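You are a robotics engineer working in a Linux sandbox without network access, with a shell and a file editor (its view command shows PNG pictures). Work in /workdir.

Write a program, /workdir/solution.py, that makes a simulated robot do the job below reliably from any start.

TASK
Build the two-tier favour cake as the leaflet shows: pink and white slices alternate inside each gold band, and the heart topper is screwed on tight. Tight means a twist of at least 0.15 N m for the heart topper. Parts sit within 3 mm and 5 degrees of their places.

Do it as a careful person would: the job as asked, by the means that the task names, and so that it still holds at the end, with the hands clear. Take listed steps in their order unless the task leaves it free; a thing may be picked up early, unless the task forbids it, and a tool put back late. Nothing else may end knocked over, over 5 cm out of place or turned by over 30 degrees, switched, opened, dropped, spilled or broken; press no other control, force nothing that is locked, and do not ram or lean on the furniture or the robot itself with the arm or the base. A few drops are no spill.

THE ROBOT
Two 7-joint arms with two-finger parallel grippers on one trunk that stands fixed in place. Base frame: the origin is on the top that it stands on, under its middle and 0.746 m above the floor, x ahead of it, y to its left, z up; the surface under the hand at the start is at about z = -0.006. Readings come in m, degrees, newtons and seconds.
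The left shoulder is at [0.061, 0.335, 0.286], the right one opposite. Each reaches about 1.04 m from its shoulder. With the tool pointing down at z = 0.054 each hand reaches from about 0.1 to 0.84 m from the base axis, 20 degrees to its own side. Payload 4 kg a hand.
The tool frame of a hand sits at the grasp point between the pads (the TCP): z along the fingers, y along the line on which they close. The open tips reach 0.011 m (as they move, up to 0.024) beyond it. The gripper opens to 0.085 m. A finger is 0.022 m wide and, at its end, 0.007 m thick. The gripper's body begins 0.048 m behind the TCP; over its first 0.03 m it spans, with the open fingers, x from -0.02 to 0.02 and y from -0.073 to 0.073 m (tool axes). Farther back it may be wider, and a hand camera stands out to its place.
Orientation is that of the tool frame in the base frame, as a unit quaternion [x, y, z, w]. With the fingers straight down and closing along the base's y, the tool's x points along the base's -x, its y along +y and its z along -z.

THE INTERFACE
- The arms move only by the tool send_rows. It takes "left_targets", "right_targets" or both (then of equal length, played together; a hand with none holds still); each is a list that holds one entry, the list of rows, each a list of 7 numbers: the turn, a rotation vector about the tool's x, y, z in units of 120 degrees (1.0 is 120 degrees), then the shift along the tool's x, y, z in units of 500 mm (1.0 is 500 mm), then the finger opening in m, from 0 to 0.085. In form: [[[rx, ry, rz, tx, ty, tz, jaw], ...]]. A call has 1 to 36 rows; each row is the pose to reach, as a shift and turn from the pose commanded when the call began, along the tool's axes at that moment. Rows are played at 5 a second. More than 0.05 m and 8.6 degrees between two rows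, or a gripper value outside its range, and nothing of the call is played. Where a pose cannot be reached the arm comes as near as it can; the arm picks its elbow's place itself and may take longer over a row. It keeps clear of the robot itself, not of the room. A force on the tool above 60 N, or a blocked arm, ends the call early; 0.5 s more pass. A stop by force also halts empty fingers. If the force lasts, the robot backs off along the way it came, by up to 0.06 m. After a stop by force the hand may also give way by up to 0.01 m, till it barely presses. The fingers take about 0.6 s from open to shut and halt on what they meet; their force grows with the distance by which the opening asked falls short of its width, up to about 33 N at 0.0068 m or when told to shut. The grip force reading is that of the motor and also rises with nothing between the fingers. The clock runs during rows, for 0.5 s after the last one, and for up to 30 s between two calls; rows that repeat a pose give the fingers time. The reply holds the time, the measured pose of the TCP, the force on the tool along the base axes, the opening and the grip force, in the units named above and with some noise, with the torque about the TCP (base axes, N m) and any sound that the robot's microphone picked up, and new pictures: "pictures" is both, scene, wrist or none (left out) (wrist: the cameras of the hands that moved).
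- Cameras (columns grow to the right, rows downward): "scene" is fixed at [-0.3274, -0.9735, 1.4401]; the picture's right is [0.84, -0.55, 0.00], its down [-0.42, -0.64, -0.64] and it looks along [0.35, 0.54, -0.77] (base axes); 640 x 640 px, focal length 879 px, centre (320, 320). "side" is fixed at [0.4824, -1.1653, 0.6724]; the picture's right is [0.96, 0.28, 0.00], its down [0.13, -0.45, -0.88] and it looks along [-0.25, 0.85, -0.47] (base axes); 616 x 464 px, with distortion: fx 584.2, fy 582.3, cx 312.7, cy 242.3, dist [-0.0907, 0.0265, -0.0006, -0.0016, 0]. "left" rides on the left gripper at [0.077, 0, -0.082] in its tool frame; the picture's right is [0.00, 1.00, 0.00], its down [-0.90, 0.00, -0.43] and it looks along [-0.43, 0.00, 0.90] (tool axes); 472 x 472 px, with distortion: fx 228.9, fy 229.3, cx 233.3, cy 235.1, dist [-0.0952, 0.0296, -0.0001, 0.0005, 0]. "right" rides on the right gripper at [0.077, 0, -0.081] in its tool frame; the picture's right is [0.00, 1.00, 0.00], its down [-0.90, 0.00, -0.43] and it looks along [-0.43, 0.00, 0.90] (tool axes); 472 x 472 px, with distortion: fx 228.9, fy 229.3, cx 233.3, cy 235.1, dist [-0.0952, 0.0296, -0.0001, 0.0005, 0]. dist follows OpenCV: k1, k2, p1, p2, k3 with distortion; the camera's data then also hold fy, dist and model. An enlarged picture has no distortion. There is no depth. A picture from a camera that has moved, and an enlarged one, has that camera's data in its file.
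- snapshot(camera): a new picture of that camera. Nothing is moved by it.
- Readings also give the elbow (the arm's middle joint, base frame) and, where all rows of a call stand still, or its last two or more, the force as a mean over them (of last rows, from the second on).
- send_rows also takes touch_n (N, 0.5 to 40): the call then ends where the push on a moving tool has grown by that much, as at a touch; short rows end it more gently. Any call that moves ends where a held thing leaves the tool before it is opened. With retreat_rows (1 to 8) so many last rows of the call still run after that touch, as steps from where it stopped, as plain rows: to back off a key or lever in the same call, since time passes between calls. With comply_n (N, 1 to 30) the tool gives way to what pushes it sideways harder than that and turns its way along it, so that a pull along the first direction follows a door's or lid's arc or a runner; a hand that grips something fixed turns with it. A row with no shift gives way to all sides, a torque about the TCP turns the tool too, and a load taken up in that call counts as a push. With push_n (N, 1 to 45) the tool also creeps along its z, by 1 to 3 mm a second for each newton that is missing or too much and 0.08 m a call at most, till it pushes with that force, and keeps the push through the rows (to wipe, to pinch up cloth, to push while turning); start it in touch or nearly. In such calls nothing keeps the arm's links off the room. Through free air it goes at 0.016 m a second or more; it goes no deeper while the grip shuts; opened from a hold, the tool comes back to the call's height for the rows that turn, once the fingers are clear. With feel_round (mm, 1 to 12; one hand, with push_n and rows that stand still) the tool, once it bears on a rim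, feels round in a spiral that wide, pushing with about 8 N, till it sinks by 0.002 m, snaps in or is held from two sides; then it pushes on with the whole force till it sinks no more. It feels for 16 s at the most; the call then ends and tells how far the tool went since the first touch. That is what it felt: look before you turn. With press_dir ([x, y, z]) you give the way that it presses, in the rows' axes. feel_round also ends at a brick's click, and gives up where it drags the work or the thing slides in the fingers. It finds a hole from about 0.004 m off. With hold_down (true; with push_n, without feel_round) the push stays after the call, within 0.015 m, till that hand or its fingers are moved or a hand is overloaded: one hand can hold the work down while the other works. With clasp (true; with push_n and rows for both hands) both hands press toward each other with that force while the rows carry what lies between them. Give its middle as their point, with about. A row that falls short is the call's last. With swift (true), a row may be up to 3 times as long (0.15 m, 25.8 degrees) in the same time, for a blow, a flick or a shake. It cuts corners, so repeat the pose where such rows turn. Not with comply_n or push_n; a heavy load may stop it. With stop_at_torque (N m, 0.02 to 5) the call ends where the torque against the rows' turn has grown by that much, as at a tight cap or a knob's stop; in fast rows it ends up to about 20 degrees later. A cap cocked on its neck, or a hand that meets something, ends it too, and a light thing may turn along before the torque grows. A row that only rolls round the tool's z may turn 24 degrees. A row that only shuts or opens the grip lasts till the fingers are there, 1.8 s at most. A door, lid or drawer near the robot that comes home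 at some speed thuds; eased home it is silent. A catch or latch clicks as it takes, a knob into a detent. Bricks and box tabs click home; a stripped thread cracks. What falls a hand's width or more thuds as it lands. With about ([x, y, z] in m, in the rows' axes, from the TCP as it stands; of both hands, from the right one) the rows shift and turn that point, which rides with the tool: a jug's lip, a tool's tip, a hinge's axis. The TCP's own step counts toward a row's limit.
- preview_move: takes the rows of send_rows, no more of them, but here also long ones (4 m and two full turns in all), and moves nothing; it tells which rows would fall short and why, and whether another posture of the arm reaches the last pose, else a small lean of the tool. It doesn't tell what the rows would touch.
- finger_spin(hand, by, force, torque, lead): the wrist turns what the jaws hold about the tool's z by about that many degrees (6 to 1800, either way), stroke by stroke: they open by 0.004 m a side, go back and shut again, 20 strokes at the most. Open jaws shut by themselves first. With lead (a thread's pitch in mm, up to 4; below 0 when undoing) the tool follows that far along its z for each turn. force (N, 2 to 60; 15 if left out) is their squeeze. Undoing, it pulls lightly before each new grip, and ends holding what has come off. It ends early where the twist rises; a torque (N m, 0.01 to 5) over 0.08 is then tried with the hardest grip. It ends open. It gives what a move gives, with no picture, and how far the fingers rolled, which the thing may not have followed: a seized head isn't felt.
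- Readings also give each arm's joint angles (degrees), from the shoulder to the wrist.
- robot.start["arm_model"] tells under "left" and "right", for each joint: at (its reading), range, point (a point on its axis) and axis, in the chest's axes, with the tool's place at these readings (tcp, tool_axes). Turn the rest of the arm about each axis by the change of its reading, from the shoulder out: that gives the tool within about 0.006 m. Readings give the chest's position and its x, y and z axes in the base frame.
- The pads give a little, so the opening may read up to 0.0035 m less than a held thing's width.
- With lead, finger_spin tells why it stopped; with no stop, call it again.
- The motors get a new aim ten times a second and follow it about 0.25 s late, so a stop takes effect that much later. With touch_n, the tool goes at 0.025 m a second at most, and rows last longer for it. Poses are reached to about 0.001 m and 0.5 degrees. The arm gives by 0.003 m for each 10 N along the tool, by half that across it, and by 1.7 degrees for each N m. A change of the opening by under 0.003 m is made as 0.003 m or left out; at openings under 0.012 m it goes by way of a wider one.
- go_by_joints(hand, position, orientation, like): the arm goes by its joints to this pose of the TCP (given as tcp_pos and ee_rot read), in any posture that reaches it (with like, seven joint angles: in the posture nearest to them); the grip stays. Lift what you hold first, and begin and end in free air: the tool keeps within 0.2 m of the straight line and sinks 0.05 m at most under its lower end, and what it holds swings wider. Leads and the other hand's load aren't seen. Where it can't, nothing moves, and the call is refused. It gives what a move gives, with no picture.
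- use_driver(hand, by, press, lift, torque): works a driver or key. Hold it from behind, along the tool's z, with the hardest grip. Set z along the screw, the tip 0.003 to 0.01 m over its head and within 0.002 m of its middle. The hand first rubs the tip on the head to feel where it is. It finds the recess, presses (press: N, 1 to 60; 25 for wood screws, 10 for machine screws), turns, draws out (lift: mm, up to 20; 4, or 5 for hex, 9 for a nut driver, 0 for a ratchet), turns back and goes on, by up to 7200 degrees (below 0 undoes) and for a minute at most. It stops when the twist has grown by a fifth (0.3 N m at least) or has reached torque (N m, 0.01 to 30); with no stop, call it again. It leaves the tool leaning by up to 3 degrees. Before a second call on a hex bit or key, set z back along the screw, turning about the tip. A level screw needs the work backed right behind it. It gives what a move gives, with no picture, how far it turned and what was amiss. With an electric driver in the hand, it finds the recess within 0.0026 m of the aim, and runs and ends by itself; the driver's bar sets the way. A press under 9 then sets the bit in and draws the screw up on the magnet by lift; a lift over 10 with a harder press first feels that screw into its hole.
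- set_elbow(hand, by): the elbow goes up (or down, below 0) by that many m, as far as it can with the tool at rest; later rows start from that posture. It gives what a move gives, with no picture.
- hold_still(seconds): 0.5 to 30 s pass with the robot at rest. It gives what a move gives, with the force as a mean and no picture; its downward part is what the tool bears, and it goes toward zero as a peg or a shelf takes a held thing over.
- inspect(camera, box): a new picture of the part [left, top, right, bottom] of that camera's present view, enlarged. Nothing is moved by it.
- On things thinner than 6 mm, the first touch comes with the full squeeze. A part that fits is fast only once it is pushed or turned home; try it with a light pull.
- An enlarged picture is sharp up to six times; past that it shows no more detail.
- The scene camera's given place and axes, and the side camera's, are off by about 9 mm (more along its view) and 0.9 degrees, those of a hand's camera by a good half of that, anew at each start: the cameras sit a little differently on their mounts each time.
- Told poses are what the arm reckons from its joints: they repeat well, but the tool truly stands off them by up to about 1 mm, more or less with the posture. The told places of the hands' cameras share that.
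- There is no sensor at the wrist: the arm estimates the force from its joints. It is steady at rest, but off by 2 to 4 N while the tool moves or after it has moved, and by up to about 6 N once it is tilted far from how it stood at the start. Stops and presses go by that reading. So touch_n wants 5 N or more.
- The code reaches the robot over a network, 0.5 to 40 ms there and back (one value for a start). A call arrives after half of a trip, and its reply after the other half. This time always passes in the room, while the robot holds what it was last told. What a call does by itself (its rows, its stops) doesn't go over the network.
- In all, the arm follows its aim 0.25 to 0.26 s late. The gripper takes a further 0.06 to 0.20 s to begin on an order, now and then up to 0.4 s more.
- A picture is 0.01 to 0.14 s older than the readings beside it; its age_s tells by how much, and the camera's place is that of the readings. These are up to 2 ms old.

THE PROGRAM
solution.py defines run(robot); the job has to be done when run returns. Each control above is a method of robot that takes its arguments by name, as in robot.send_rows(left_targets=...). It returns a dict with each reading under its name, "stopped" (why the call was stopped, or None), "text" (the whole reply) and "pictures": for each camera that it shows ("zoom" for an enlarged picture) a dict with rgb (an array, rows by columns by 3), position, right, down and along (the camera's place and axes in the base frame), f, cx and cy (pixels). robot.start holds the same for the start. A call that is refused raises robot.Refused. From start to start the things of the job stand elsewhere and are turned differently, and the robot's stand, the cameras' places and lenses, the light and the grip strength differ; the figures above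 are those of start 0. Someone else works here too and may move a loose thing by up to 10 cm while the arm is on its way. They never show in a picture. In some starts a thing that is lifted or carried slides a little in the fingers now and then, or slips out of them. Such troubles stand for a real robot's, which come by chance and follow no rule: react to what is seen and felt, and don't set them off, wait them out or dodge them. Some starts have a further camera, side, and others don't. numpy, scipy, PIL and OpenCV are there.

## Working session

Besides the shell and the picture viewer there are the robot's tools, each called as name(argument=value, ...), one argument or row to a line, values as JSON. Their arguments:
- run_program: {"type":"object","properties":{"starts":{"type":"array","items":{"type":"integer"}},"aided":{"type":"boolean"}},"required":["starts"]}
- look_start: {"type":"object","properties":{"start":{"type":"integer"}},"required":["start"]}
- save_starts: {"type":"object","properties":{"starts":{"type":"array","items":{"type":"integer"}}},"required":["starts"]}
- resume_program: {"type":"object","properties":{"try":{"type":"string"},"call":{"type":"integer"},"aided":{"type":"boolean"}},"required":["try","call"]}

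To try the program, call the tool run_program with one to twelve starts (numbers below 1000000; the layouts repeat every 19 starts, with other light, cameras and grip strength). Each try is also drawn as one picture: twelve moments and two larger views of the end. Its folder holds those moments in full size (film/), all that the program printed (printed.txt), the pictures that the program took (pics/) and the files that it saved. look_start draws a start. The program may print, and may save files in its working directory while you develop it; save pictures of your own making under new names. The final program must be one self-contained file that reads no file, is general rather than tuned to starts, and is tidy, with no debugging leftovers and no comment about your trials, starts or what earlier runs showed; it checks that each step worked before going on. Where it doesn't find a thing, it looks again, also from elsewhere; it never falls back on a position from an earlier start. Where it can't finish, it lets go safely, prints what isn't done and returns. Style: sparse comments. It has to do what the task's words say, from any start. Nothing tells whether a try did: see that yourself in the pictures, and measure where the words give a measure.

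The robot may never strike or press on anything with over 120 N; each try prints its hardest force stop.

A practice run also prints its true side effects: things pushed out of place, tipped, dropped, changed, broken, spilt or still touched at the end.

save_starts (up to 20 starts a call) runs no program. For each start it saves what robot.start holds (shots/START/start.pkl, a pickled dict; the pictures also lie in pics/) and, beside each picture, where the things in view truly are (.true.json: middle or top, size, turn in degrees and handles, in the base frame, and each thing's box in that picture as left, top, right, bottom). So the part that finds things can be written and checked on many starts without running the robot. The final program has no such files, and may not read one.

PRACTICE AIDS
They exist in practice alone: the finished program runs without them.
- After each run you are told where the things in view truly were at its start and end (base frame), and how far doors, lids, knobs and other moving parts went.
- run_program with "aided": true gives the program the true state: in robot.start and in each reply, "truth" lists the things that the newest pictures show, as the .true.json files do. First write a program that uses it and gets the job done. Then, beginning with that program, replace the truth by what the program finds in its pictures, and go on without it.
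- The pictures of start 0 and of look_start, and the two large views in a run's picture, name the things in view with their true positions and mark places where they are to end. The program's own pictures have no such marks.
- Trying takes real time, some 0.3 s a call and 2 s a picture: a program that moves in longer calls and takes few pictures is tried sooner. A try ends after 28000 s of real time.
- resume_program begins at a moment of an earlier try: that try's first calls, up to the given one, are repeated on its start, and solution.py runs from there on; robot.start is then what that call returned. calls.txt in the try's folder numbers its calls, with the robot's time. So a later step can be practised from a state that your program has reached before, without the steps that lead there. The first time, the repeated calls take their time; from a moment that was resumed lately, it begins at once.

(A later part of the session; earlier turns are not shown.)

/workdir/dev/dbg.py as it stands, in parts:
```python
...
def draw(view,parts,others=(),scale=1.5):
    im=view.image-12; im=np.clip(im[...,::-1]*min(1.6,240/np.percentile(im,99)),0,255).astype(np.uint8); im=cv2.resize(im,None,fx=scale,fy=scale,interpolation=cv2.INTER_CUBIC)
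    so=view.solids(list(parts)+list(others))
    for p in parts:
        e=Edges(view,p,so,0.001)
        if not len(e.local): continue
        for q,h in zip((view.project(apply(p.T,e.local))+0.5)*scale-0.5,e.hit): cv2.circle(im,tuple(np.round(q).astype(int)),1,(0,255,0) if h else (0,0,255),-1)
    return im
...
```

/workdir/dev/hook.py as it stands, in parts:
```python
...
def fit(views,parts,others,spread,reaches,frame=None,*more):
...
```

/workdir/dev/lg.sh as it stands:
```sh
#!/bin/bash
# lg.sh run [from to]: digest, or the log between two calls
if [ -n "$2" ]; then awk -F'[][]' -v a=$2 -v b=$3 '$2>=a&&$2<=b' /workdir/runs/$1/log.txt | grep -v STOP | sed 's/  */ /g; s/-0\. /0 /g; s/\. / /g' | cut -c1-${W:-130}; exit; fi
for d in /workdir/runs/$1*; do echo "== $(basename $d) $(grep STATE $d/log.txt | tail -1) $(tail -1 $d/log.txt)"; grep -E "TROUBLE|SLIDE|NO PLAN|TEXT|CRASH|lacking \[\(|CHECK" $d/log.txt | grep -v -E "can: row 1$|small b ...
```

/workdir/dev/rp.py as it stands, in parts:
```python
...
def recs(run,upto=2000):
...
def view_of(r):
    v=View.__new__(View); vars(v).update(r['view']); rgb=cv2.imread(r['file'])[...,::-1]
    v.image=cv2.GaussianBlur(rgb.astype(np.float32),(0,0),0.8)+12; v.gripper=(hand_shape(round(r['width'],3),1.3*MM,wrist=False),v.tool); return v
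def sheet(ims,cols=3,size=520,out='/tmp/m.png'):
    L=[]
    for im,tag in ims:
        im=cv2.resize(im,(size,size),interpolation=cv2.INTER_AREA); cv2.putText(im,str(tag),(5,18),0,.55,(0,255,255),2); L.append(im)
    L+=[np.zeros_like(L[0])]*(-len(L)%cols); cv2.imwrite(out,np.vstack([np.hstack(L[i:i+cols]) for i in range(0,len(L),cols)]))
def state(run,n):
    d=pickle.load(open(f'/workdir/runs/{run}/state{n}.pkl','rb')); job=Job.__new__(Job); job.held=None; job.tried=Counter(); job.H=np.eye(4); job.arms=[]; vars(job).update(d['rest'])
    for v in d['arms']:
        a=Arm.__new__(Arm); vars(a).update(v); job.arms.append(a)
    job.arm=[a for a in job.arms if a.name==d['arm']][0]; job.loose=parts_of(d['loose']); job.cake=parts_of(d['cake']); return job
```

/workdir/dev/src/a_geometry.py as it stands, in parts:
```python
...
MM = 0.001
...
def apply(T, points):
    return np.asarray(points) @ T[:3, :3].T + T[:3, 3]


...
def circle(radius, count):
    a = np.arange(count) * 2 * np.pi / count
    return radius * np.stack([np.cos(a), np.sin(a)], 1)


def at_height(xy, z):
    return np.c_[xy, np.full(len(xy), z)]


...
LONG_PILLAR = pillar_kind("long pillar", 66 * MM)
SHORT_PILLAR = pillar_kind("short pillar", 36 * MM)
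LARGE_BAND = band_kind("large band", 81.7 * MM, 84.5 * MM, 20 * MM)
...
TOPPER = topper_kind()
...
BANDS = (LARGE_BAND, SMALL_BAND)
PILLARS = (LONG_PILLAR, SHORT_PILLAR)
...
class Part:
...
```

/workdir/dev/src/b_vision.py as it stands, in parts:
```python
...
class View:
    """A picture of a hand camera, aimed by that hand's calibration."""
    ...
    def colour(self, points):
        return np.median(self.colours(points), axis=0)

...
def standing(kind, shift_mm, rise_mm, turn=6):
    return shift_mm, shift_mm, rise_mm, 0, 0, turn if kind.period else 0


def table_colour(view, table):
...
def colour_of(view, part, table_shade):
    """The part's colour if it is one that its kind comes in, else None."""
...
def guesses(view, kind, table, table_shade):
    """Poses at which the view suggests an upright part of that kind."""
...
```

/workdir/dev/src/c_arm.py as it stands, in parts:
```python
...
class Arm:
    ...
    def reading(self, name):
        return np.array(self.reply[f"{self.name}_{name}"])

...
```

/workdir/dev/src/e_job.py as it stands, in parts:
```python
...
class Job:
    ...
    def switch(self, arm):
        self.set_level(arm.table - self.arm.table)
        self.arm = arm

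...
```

```bash
cd /workdir/dev; ./lg.sh 024_start15 347 349; grep -E "^\[(34[6-9]|350)\]" ../runs/024_start15/log.txt | cut -c1-250 | tail -4; ./lg.sh 024_start15 363 372 | head -5; cat > /tmp/q.py <<'E'
exec(open('/workdir/dev/rp.py').read())
ims=[]
for r in recs('024_start15',365):
    if r['n'] in (347,360,362): ims.append((draw(view_of(r),r['parts'],r['others']),r['n']))
for n in (22,30,32): ims.append((cv2.imread(f'/workdir/runs/024_start10/pics/0{n}_right.png'),n))
sheet(ims,3,440)
E
python /tmp/q.py
```

```text
[347] measure pink small slice at [ 191.3 -266.4 -8.7] d [-0.2 0 0.5] [0 0 0.2] m 0.94 s 0.89
[348] guarded False err [ 0.4 -0.4 -0.3] [1.9 1.6 0.5]
[349] jaws 0.0 0.0 27.6 [3.9 2.2 5.9]
[349] TROUBLE the fingers missed the pink small slice
[349] STOP stopped in row 1 (right hand): the force on the tool passed its limit at 60 N (the readings are from after the stop); the commanded pose is now the me
[349]   jaws 0.0 0.0 27.6 [3.9 2.2 5.9]
[349] TROUBLE the fingers missed the pink small slice
[350]   jaws 5.0 4.8 0.0 [2.2 1.5 0.9]
[363] jaws 31.6 31.8 0.1 [ 2.7 -0.7 0.9]
[367] PLAN pink small slice right from [ 252.1 -285.9] to [276.9 -21.2 82.2] 120 facing 0 tilt -18 cost 0.5
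[370] measure pink small slice at [ 251.6 -286.3 -9.1] d [-0.5 -0.5 -0.5] [0 0 0.2] m 0.96 s 0.98
[372] measure pink small slice at [ 251.8 -286 -9 ] d [0.1 0.3 0.1] [0 0 0.1] m 0.94 s 0.89
```

View /tmp/m.png

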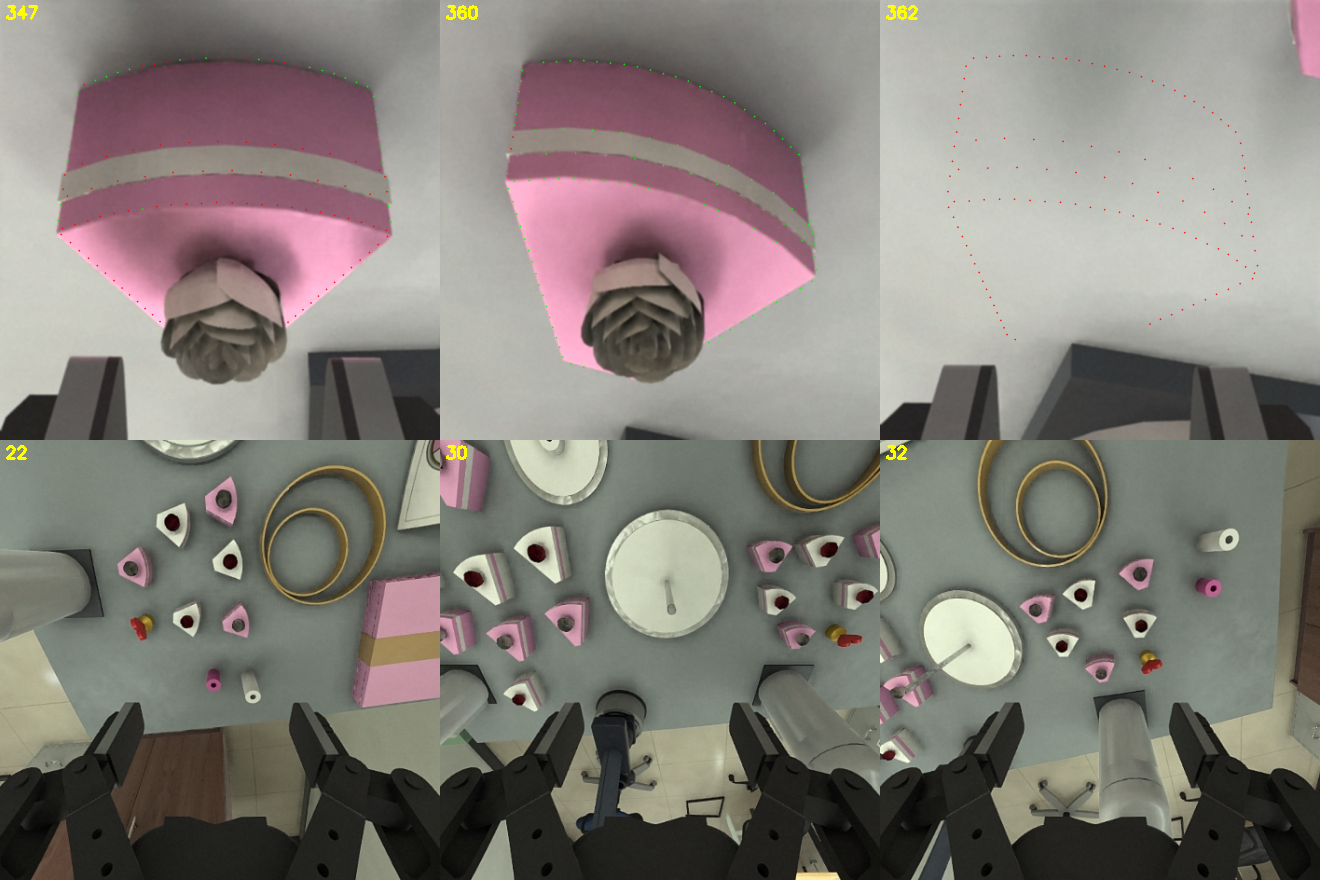

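```bash
cd /workdir/dev; cat >> rp.py <<'E'
def wide(run,n,arm,opening=0.085):
    f=f'/workdir/runs/{run}/pics/{n:03d}_{arm.name}'; j=json.load(open(f+'.json')); j['rgb']=cv2.imread(f+'.png')[...,::-1]
    return View(j,arm.mount,arm.eye,opening)
E
cat > /tmp/q.py <<'E'
exec(open('/workdir/dev/rp.py').read())
np.set_printoptions(precision=2)
job=state('024_start10',27); arm=job.arms[1]
for n in (22,25,32):
    v=wide('024_start10',n,arm); sh=table_colour(v,arm.table)
    for k in BANDS:
        for T in guesses(v,k,arm.table,sh):
            p=Part(k,T,'gold'); m=fit([v],[p],[],standing(k,4,0.7,15),(5,4,3,2.5,2,1.5)); print(n,k.name,p.T[:3,3]*1e3,np.array(m),colour_of(v,p,sh),v.colour(apply(p.T,at_height(circle(k.radius,40),k.height)))-sh)
for s in (4,5,7,8,11,12,13,14,15,16,18):
    run=f'024_start{s}'; n=min(int(os.path.basename(f)[5:-4]) for f in glob.glob(f'/workdir/runs/{run}/state*.pkl')); job=state(run,n); arm=job.arms[1]; job.switch(arm)
    fs=sorted(glob.glob(f'/workdir/runs/{run}/pics/0*_right.png'))[5]; v=wide(run,int(os.path.basename(fs)[:3]),arm); sh=table_colour(v,arm.table); out=[]
    for k,pts in ((LARGE_BAND,at_height(circle(LARGE_BAND.radius,40),0.02)),(LONG_PILLAR,at_height(circle(.0085,16),.066)),(SHORT_PILLAR,at_height(circle(.0085,16),.036)),(TOPPER,np.array([(x, 0, 42 * MM) for x in (-9 * MM, -5 * MM, 5 * MM, 9 * MM)]))):
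        out+=[v.colour(apply(p.T,pts))-sh for p in job.loose if p.kind is k]
    print(s,sh-sh[1],*out)
E
python /tmp/q.py
```

```text
22 large band [ 445.04 -276.21   -2.79] [0.98 1.  ] None [ 0.3   0.13 -0.18]
22 small band [ 426.64 -292.19   -3.73] [0.96 1.  ] None [ 0.28  0.1  -0.19]
25 large band [ 445.13 -276.18   -3.17] [0.98 1.  ] None [ 0.21  0.04 -0.24]
25 small band [ 426.83 -292.45   -4.26] [0.97 1.  ] None [ 0.17 -0.02 -0.3 ]
32 large band [ 445.42 -276.41   -2.88] [1.   0.74] None [ 0.28  0.11 -0.16]
32 small band [ 426.85 -292.44   -3.54] [0.99 1.  ] None [ 0.32  0.16 -0.15]
4 [-0.03  0.    0.04] [ 0.29  0.14 -0.19] [0.57 0.54 0.51] [ 0.46 -0.18  0.17] [ 0.04 -0.93 -0.77]
5 [-0.03  0.   -0.12] [ 0.26  0.07 -0.36] [0.56 0.54 0.5 ] [ 0.42 -0.21  0.14] [ 0.03 -1.06 -1.06]
7 [-0.09  0.   -0.05] [ 0.43  0.27 -0.04] [0.68 0.59 0.61] [ 0.54 -0.15  0.27] [ 0.03 -1.16 -0.9 ]
8 [-0.02  0.    0.02] [ 0.24  0.08 -0.43] [0.53 0.5  0.47] [-0.01 -0.01 -0.01] [-0.02 -1.15 -0.92]
11 [-0.03  0.   -0.09] [ 0.48  0.33 -0.11] [0.54 0.49 0.44] [ 0.47 -0.29  0.13] [ 0.18 -0.89 -0.9 ]
12 [0.   0.   0.06] [ 0.26  0.1  -0.29] [0.59 0.54 0.5 ] [ 0.47 -0.11  0.18] [ 0.23 -0.81 -0.87]
13 [-0.01  0.   -0.  ] [ 0.28  0.15 -0.21] [0.57 0.54 0.5 ] [ 0.41 -0.22  0.09] [ 0.06 -0.83 -0.78]
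14 [ 0.03  0.   -0.02] [ 0.27  0.13 -0.28] [0.58 0.54 0.49] [ 0.51 -0.28  0.12] [ 0.11 -1.23 -1.15]
15 [-0.11  0.   -0.09] [ 0.15 -0.03 -0.43] [0.22 0.16 0.14] [ 0.39 -0.47  0.06] [ 0.19 -0.86 -0.79]
16 [-0.02  0.    0.03] [ 0.11 -0.03 -0.37] [0.54 0.51 0.48] [ 0.28 -0.34 -0.02] [-0.26 -1.24 -1.2 ]
18 [-0.05  0.   -0.09] [ 0.23  0.11 -0.25] [0.68 0.65 0.61] [ 0.52 -0.13  0.13] [ 0.06 -0.87 -0.87]
```

```bash
cd /workdir/dev; W=150 ./lg.sh 024_start7 305 352 | grep -E "PLAN|elbow|UNWIND|TROUBLE"; echo; W=150 ./lg.sh 024_start5 430 460 | grep -E "PLAN|elbow|UNWIND|TROUBLE"; echo; W=150 ./lg.sh 024_start16 10 40 | grep -E "PLAN|elbow|UNWIND|TROUBLE"; grep -h UNWIND ../runs/024*/log.txt | wc -l;  H=40 ./lg.sh 024_start18 | tail -32 | cut -c1-100 | awk 'NR<16'; cat > /tmp/q.py <<'E'
exec(open('/workdir/dev/rp.py').read())
for run,lo,hi in (('024_start7',300,360),('024_start16',20,60)):
  for n in sorted(int(os.path.basename(f)[5:-4]) for f in glob.glob(f'/workdir/runs/{run}/state*.pkl')):
    if lo<n<hi: j=state(run,n); print(run,n,j.arms[1].reading('joint angles'),j.arms[1].T[:3,3]*1e3)
j=state('024_start8',min(int(os.path.basename(f)[5:-4]) for f in glob.glob(f'/workdir/runs/024_start8/state*.pkl'))); print([(str(p),p.T[:3,3]*1e3,p.match) for p in j.loose if p.kind in PILLARS])
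s=pickle.load(open('/workdir/shots/6/start.pkl','rb')); m=s['arm_model']['right']; np.set_printoptions(precision=3); print(np.array(m['point']).T,np.array(m['axis']).T,m['at'],m['tcp'],sep='\n')
E
python /tmp/q.py
```

```text
[308] elbow [ 53 45 -57 104 56 92 23.] [ 78 32 -15 105 39 72 41.] [ 0 -0.1 -0.1] [0.1 0.1 0.1]
[309] PLAN white small slice right from [ 174.4 -280.8] to [274.7 23.1 84.6] -60 facing 0 tilt -27 cost 1.2
[330] PLAN white small slice right from [ 160.8 -155.3] to [222.9 53.2 84.8] 180 facing -20 tilt 18 cost 0.9
[341] TROUBLE the right hand did not get there (out of reach)
[343] TROUBLE the right hand did not get there (out of reach)
[345] TROUBLE the right hand did not get there (out of reach)

[431] NO PLAN red heart topper [ 168.1 -422 ]
[432] PLAN red heart topper right from [ 168.1 -422 ] to [ 200 -400 -8.1] 90 facing 0 tilt 36 cost 2.1
[449] TROUBLE the red heart topper needs another grip
[451] NO PLAN red heart topper [ 200 -400.]
[452] PLAN red heart topper right from [ 200 -400.] to [ 200 -400 -8.1] 90 facing 180 tilt -36 cost 2.1
[457] TROUBLE the right hand did not get there (out of reach)
[459] NO PLAN red heart topper [ 199.9 -400.3]

[29] PLAN white long pillar right from [ 342.2 -322.6] to [248.1 80 9.2] 105 facing 0 tilt 27 cost 1.4
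11
== 024_start18 [853] STATE 853 0 21 [912] real 1743 cpu 85
[63] TROUBLE the right hand did not get there (stopped in row 6 (right hand): the held thing left th
[124] held pink large slice d [0.8 0.3 0.4] [ 0.6 -0.5 4.5] m 0.92 s 0.65 SLIDE
[127] TROUBLE the left hand did not get there (stopped in row 17 (left hand): touch
[130] held pink large slice d [-2.3 -0. -0. ] [0.4 5.2 2.7] m 0.75 s 0.65 SLIDE
[138] CHECK seated pink large slice [ 0.7 0.2 -0.4] [ 0. 0. -2.4]
[191] held pink large slice d [ 0. 0.2 -0. ] [-0.1 0.2 2.9] m 0.97 s 0.72 SLIDE
[194] TROUBLE the left hand did not get there (stopped in row 10 (left hand): touch
[197] held pink large slice d [-1.8 0. 4.5] [-0.1 1.4 2.3] m 0.96 s 0.72 SLIDE
[365] CHECK seated white small slice [-0.1 0.2 -2.1] [ 0. 0. -0.]
[385] CHECK seated pink small slice [ 0.7 0.1 -2.1] [-0. -0. 0.1]
[468] held white small slice d [ 0.3 0.2 -0.4] [ 0.3 -0.3 4.1] m 0.94 s 0.66 SLIDE
[476] CHECK seated white small slice [ 0.8 0.4 -1.9] [-0. 0. -1.1]
[480] NO PLAN red heart topper [ 198.3 -259.4]
[499] TROUBLE the red heart topper needs another grip
024_start7 307 [ 53.   44.7 -57.4 103.6  56.2  91.9  23.3] [226.7   9.4 173.5]
024_start7 329 [ 50.8  17.4  17.9 114.1 -40.8  54.7 -68.3] [281.8  10.4 206.7]
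024_start16 28 [  81.7   10.4   47.4  109.4    6.4   69.9 -116.8] [ 330.2 -179.6  259.7]
[('pink short pillar', array([557. , -19.6,  -1.7]), np.float64(0.618421052631579)), ('white long pillar', array([ 395.4, -390.1,   -1.7]), np.float64(0.9456521739130435))]
[[ 0.06   0.06   0.135  0.206  0.357  0.435  0.435]
 [-0.33  -0.335 -0.343 -0.339 -0.21  -0.148 -0.147]
 [-0.128  0.     0.197  0.395  0.33   0.296  0.129]]
[[ 0.     0.017 -0.357 -0.552 -0.741 -0.625 -0.   ]
 [ 0.     1.     0.006  0.805 -0.593  0.781 -0.   ]
 [ 1.     0.    -0.934  0.216  0.317 -0.     1.   ]]
[-0.96, 20.9, -37.24, 92.05, 13.17, 71.48, 141.36]
[0.4355, -0.1474, -0.0134]
```

```bash
cd /workdir/dev; W=150 ./lg.sh 024_start18 327 341; grep -h "seated gold" ../runs/024*/log.txt | sed 's/  */ /g; s/\[[^[]*\]$//; s/.*gold//' | sort | tr '\n' ';'; cat > /tmp/q.py <<'E'
exec(open('/workdir/dev/rp.py').read())
ims=[]
for r in recs('024_start18',345):
    if r['n']>=331 and len(ims)<3: ims.append((draw(view_of(r),r['parts'],r['others']),f"{r['n']} {r['who']}"))
sheet(ims,3,600)
E
python /tmp/q.py
```

```text
[327] jaws 0.0 3.2 26.6 [-0.7 -0.5 0.6]
[329] held gold small band d [-4.7 -0.1 -3 ] [-0.3 -0.7 -3.4] m 1.00 s 0.55 SLIDE
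[332] held gold small band d [-0.3 -0.1 -0.1] [-0.1 0 -0.3] m 1.00 s 0.55 
[333] place_cake white cake board at [254.5 99 -10.1] d [-0.3 -0.1 -0.3] [0 0 0.] m 0.75 s 0.28
[333] measure_cake white cake board at [254.6 99.4 -10.1] d [ 0.1 0.4 -0.1] [ 0 0 0.] m 0.85 s 0.09
[333] measure_cake white tier plate at [255 98.3 72.5] d [ 0.1 -0.3 -0.1] [0 0 0.] m 0.73 s 0.39
[335] guarded False err [ 0.5 -0.3 0.2] [-0.1 0.3 1.9]
[336] jaws 8.2 8.0 0.1 [-0.1 0.4 1 ]
[339] measure gold small band at [256.4 97.5 78.9] d [ 1.4 -0.8 1.1] [0 0 0.] m 0.97 s 0.72
[339] seated gold small band [-1.5 0.4 1.1] [0 0 0.]
[339] STATE 339 7 14
[340] preview right hand would fall short: row 16, 17, 18, 19 (row 16: joint 6, 7 at its end (1 is at the shoulder); short by 0.036 m and 9.0 degrees;
 large band [ 0.6 -0. 0.3] ; large band [-0.1 -0.2 0.5] ; large band [-0.2 -0.4 1.1] ; large band [-0.2 0.6 0.7] ; large band [-0.3 -0.3 1.2] ; large band [-0.5 -0. 1.1] ; large band [-0.5 0.4 0.2] ; large band [-0.7 0.4 1. ] ; large band [-0.7 0.7 0.9] ; large band [0.4 0. 0.4] ; large band [0.8 0.4 0.5] ; small band [ 0.1 0.3 -1.1] ; small band [ 0.6 0.2 -0.4] ; small band [ 0.6 0.6 -0. ] ; small band [-0. -0.1 -1.2] ; small band [-0. 0. -1.] ; small band [-0.1 -0.1 -0.7] ; small band [-0.3 0.1 -0.9] ; small band [-0.6 -0. -0.2] ; small band [-0.7 0.6 -0.4] ; small band [-1.5 0.4 1.1] ; small band [0.5 0. 1.3] ;
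```

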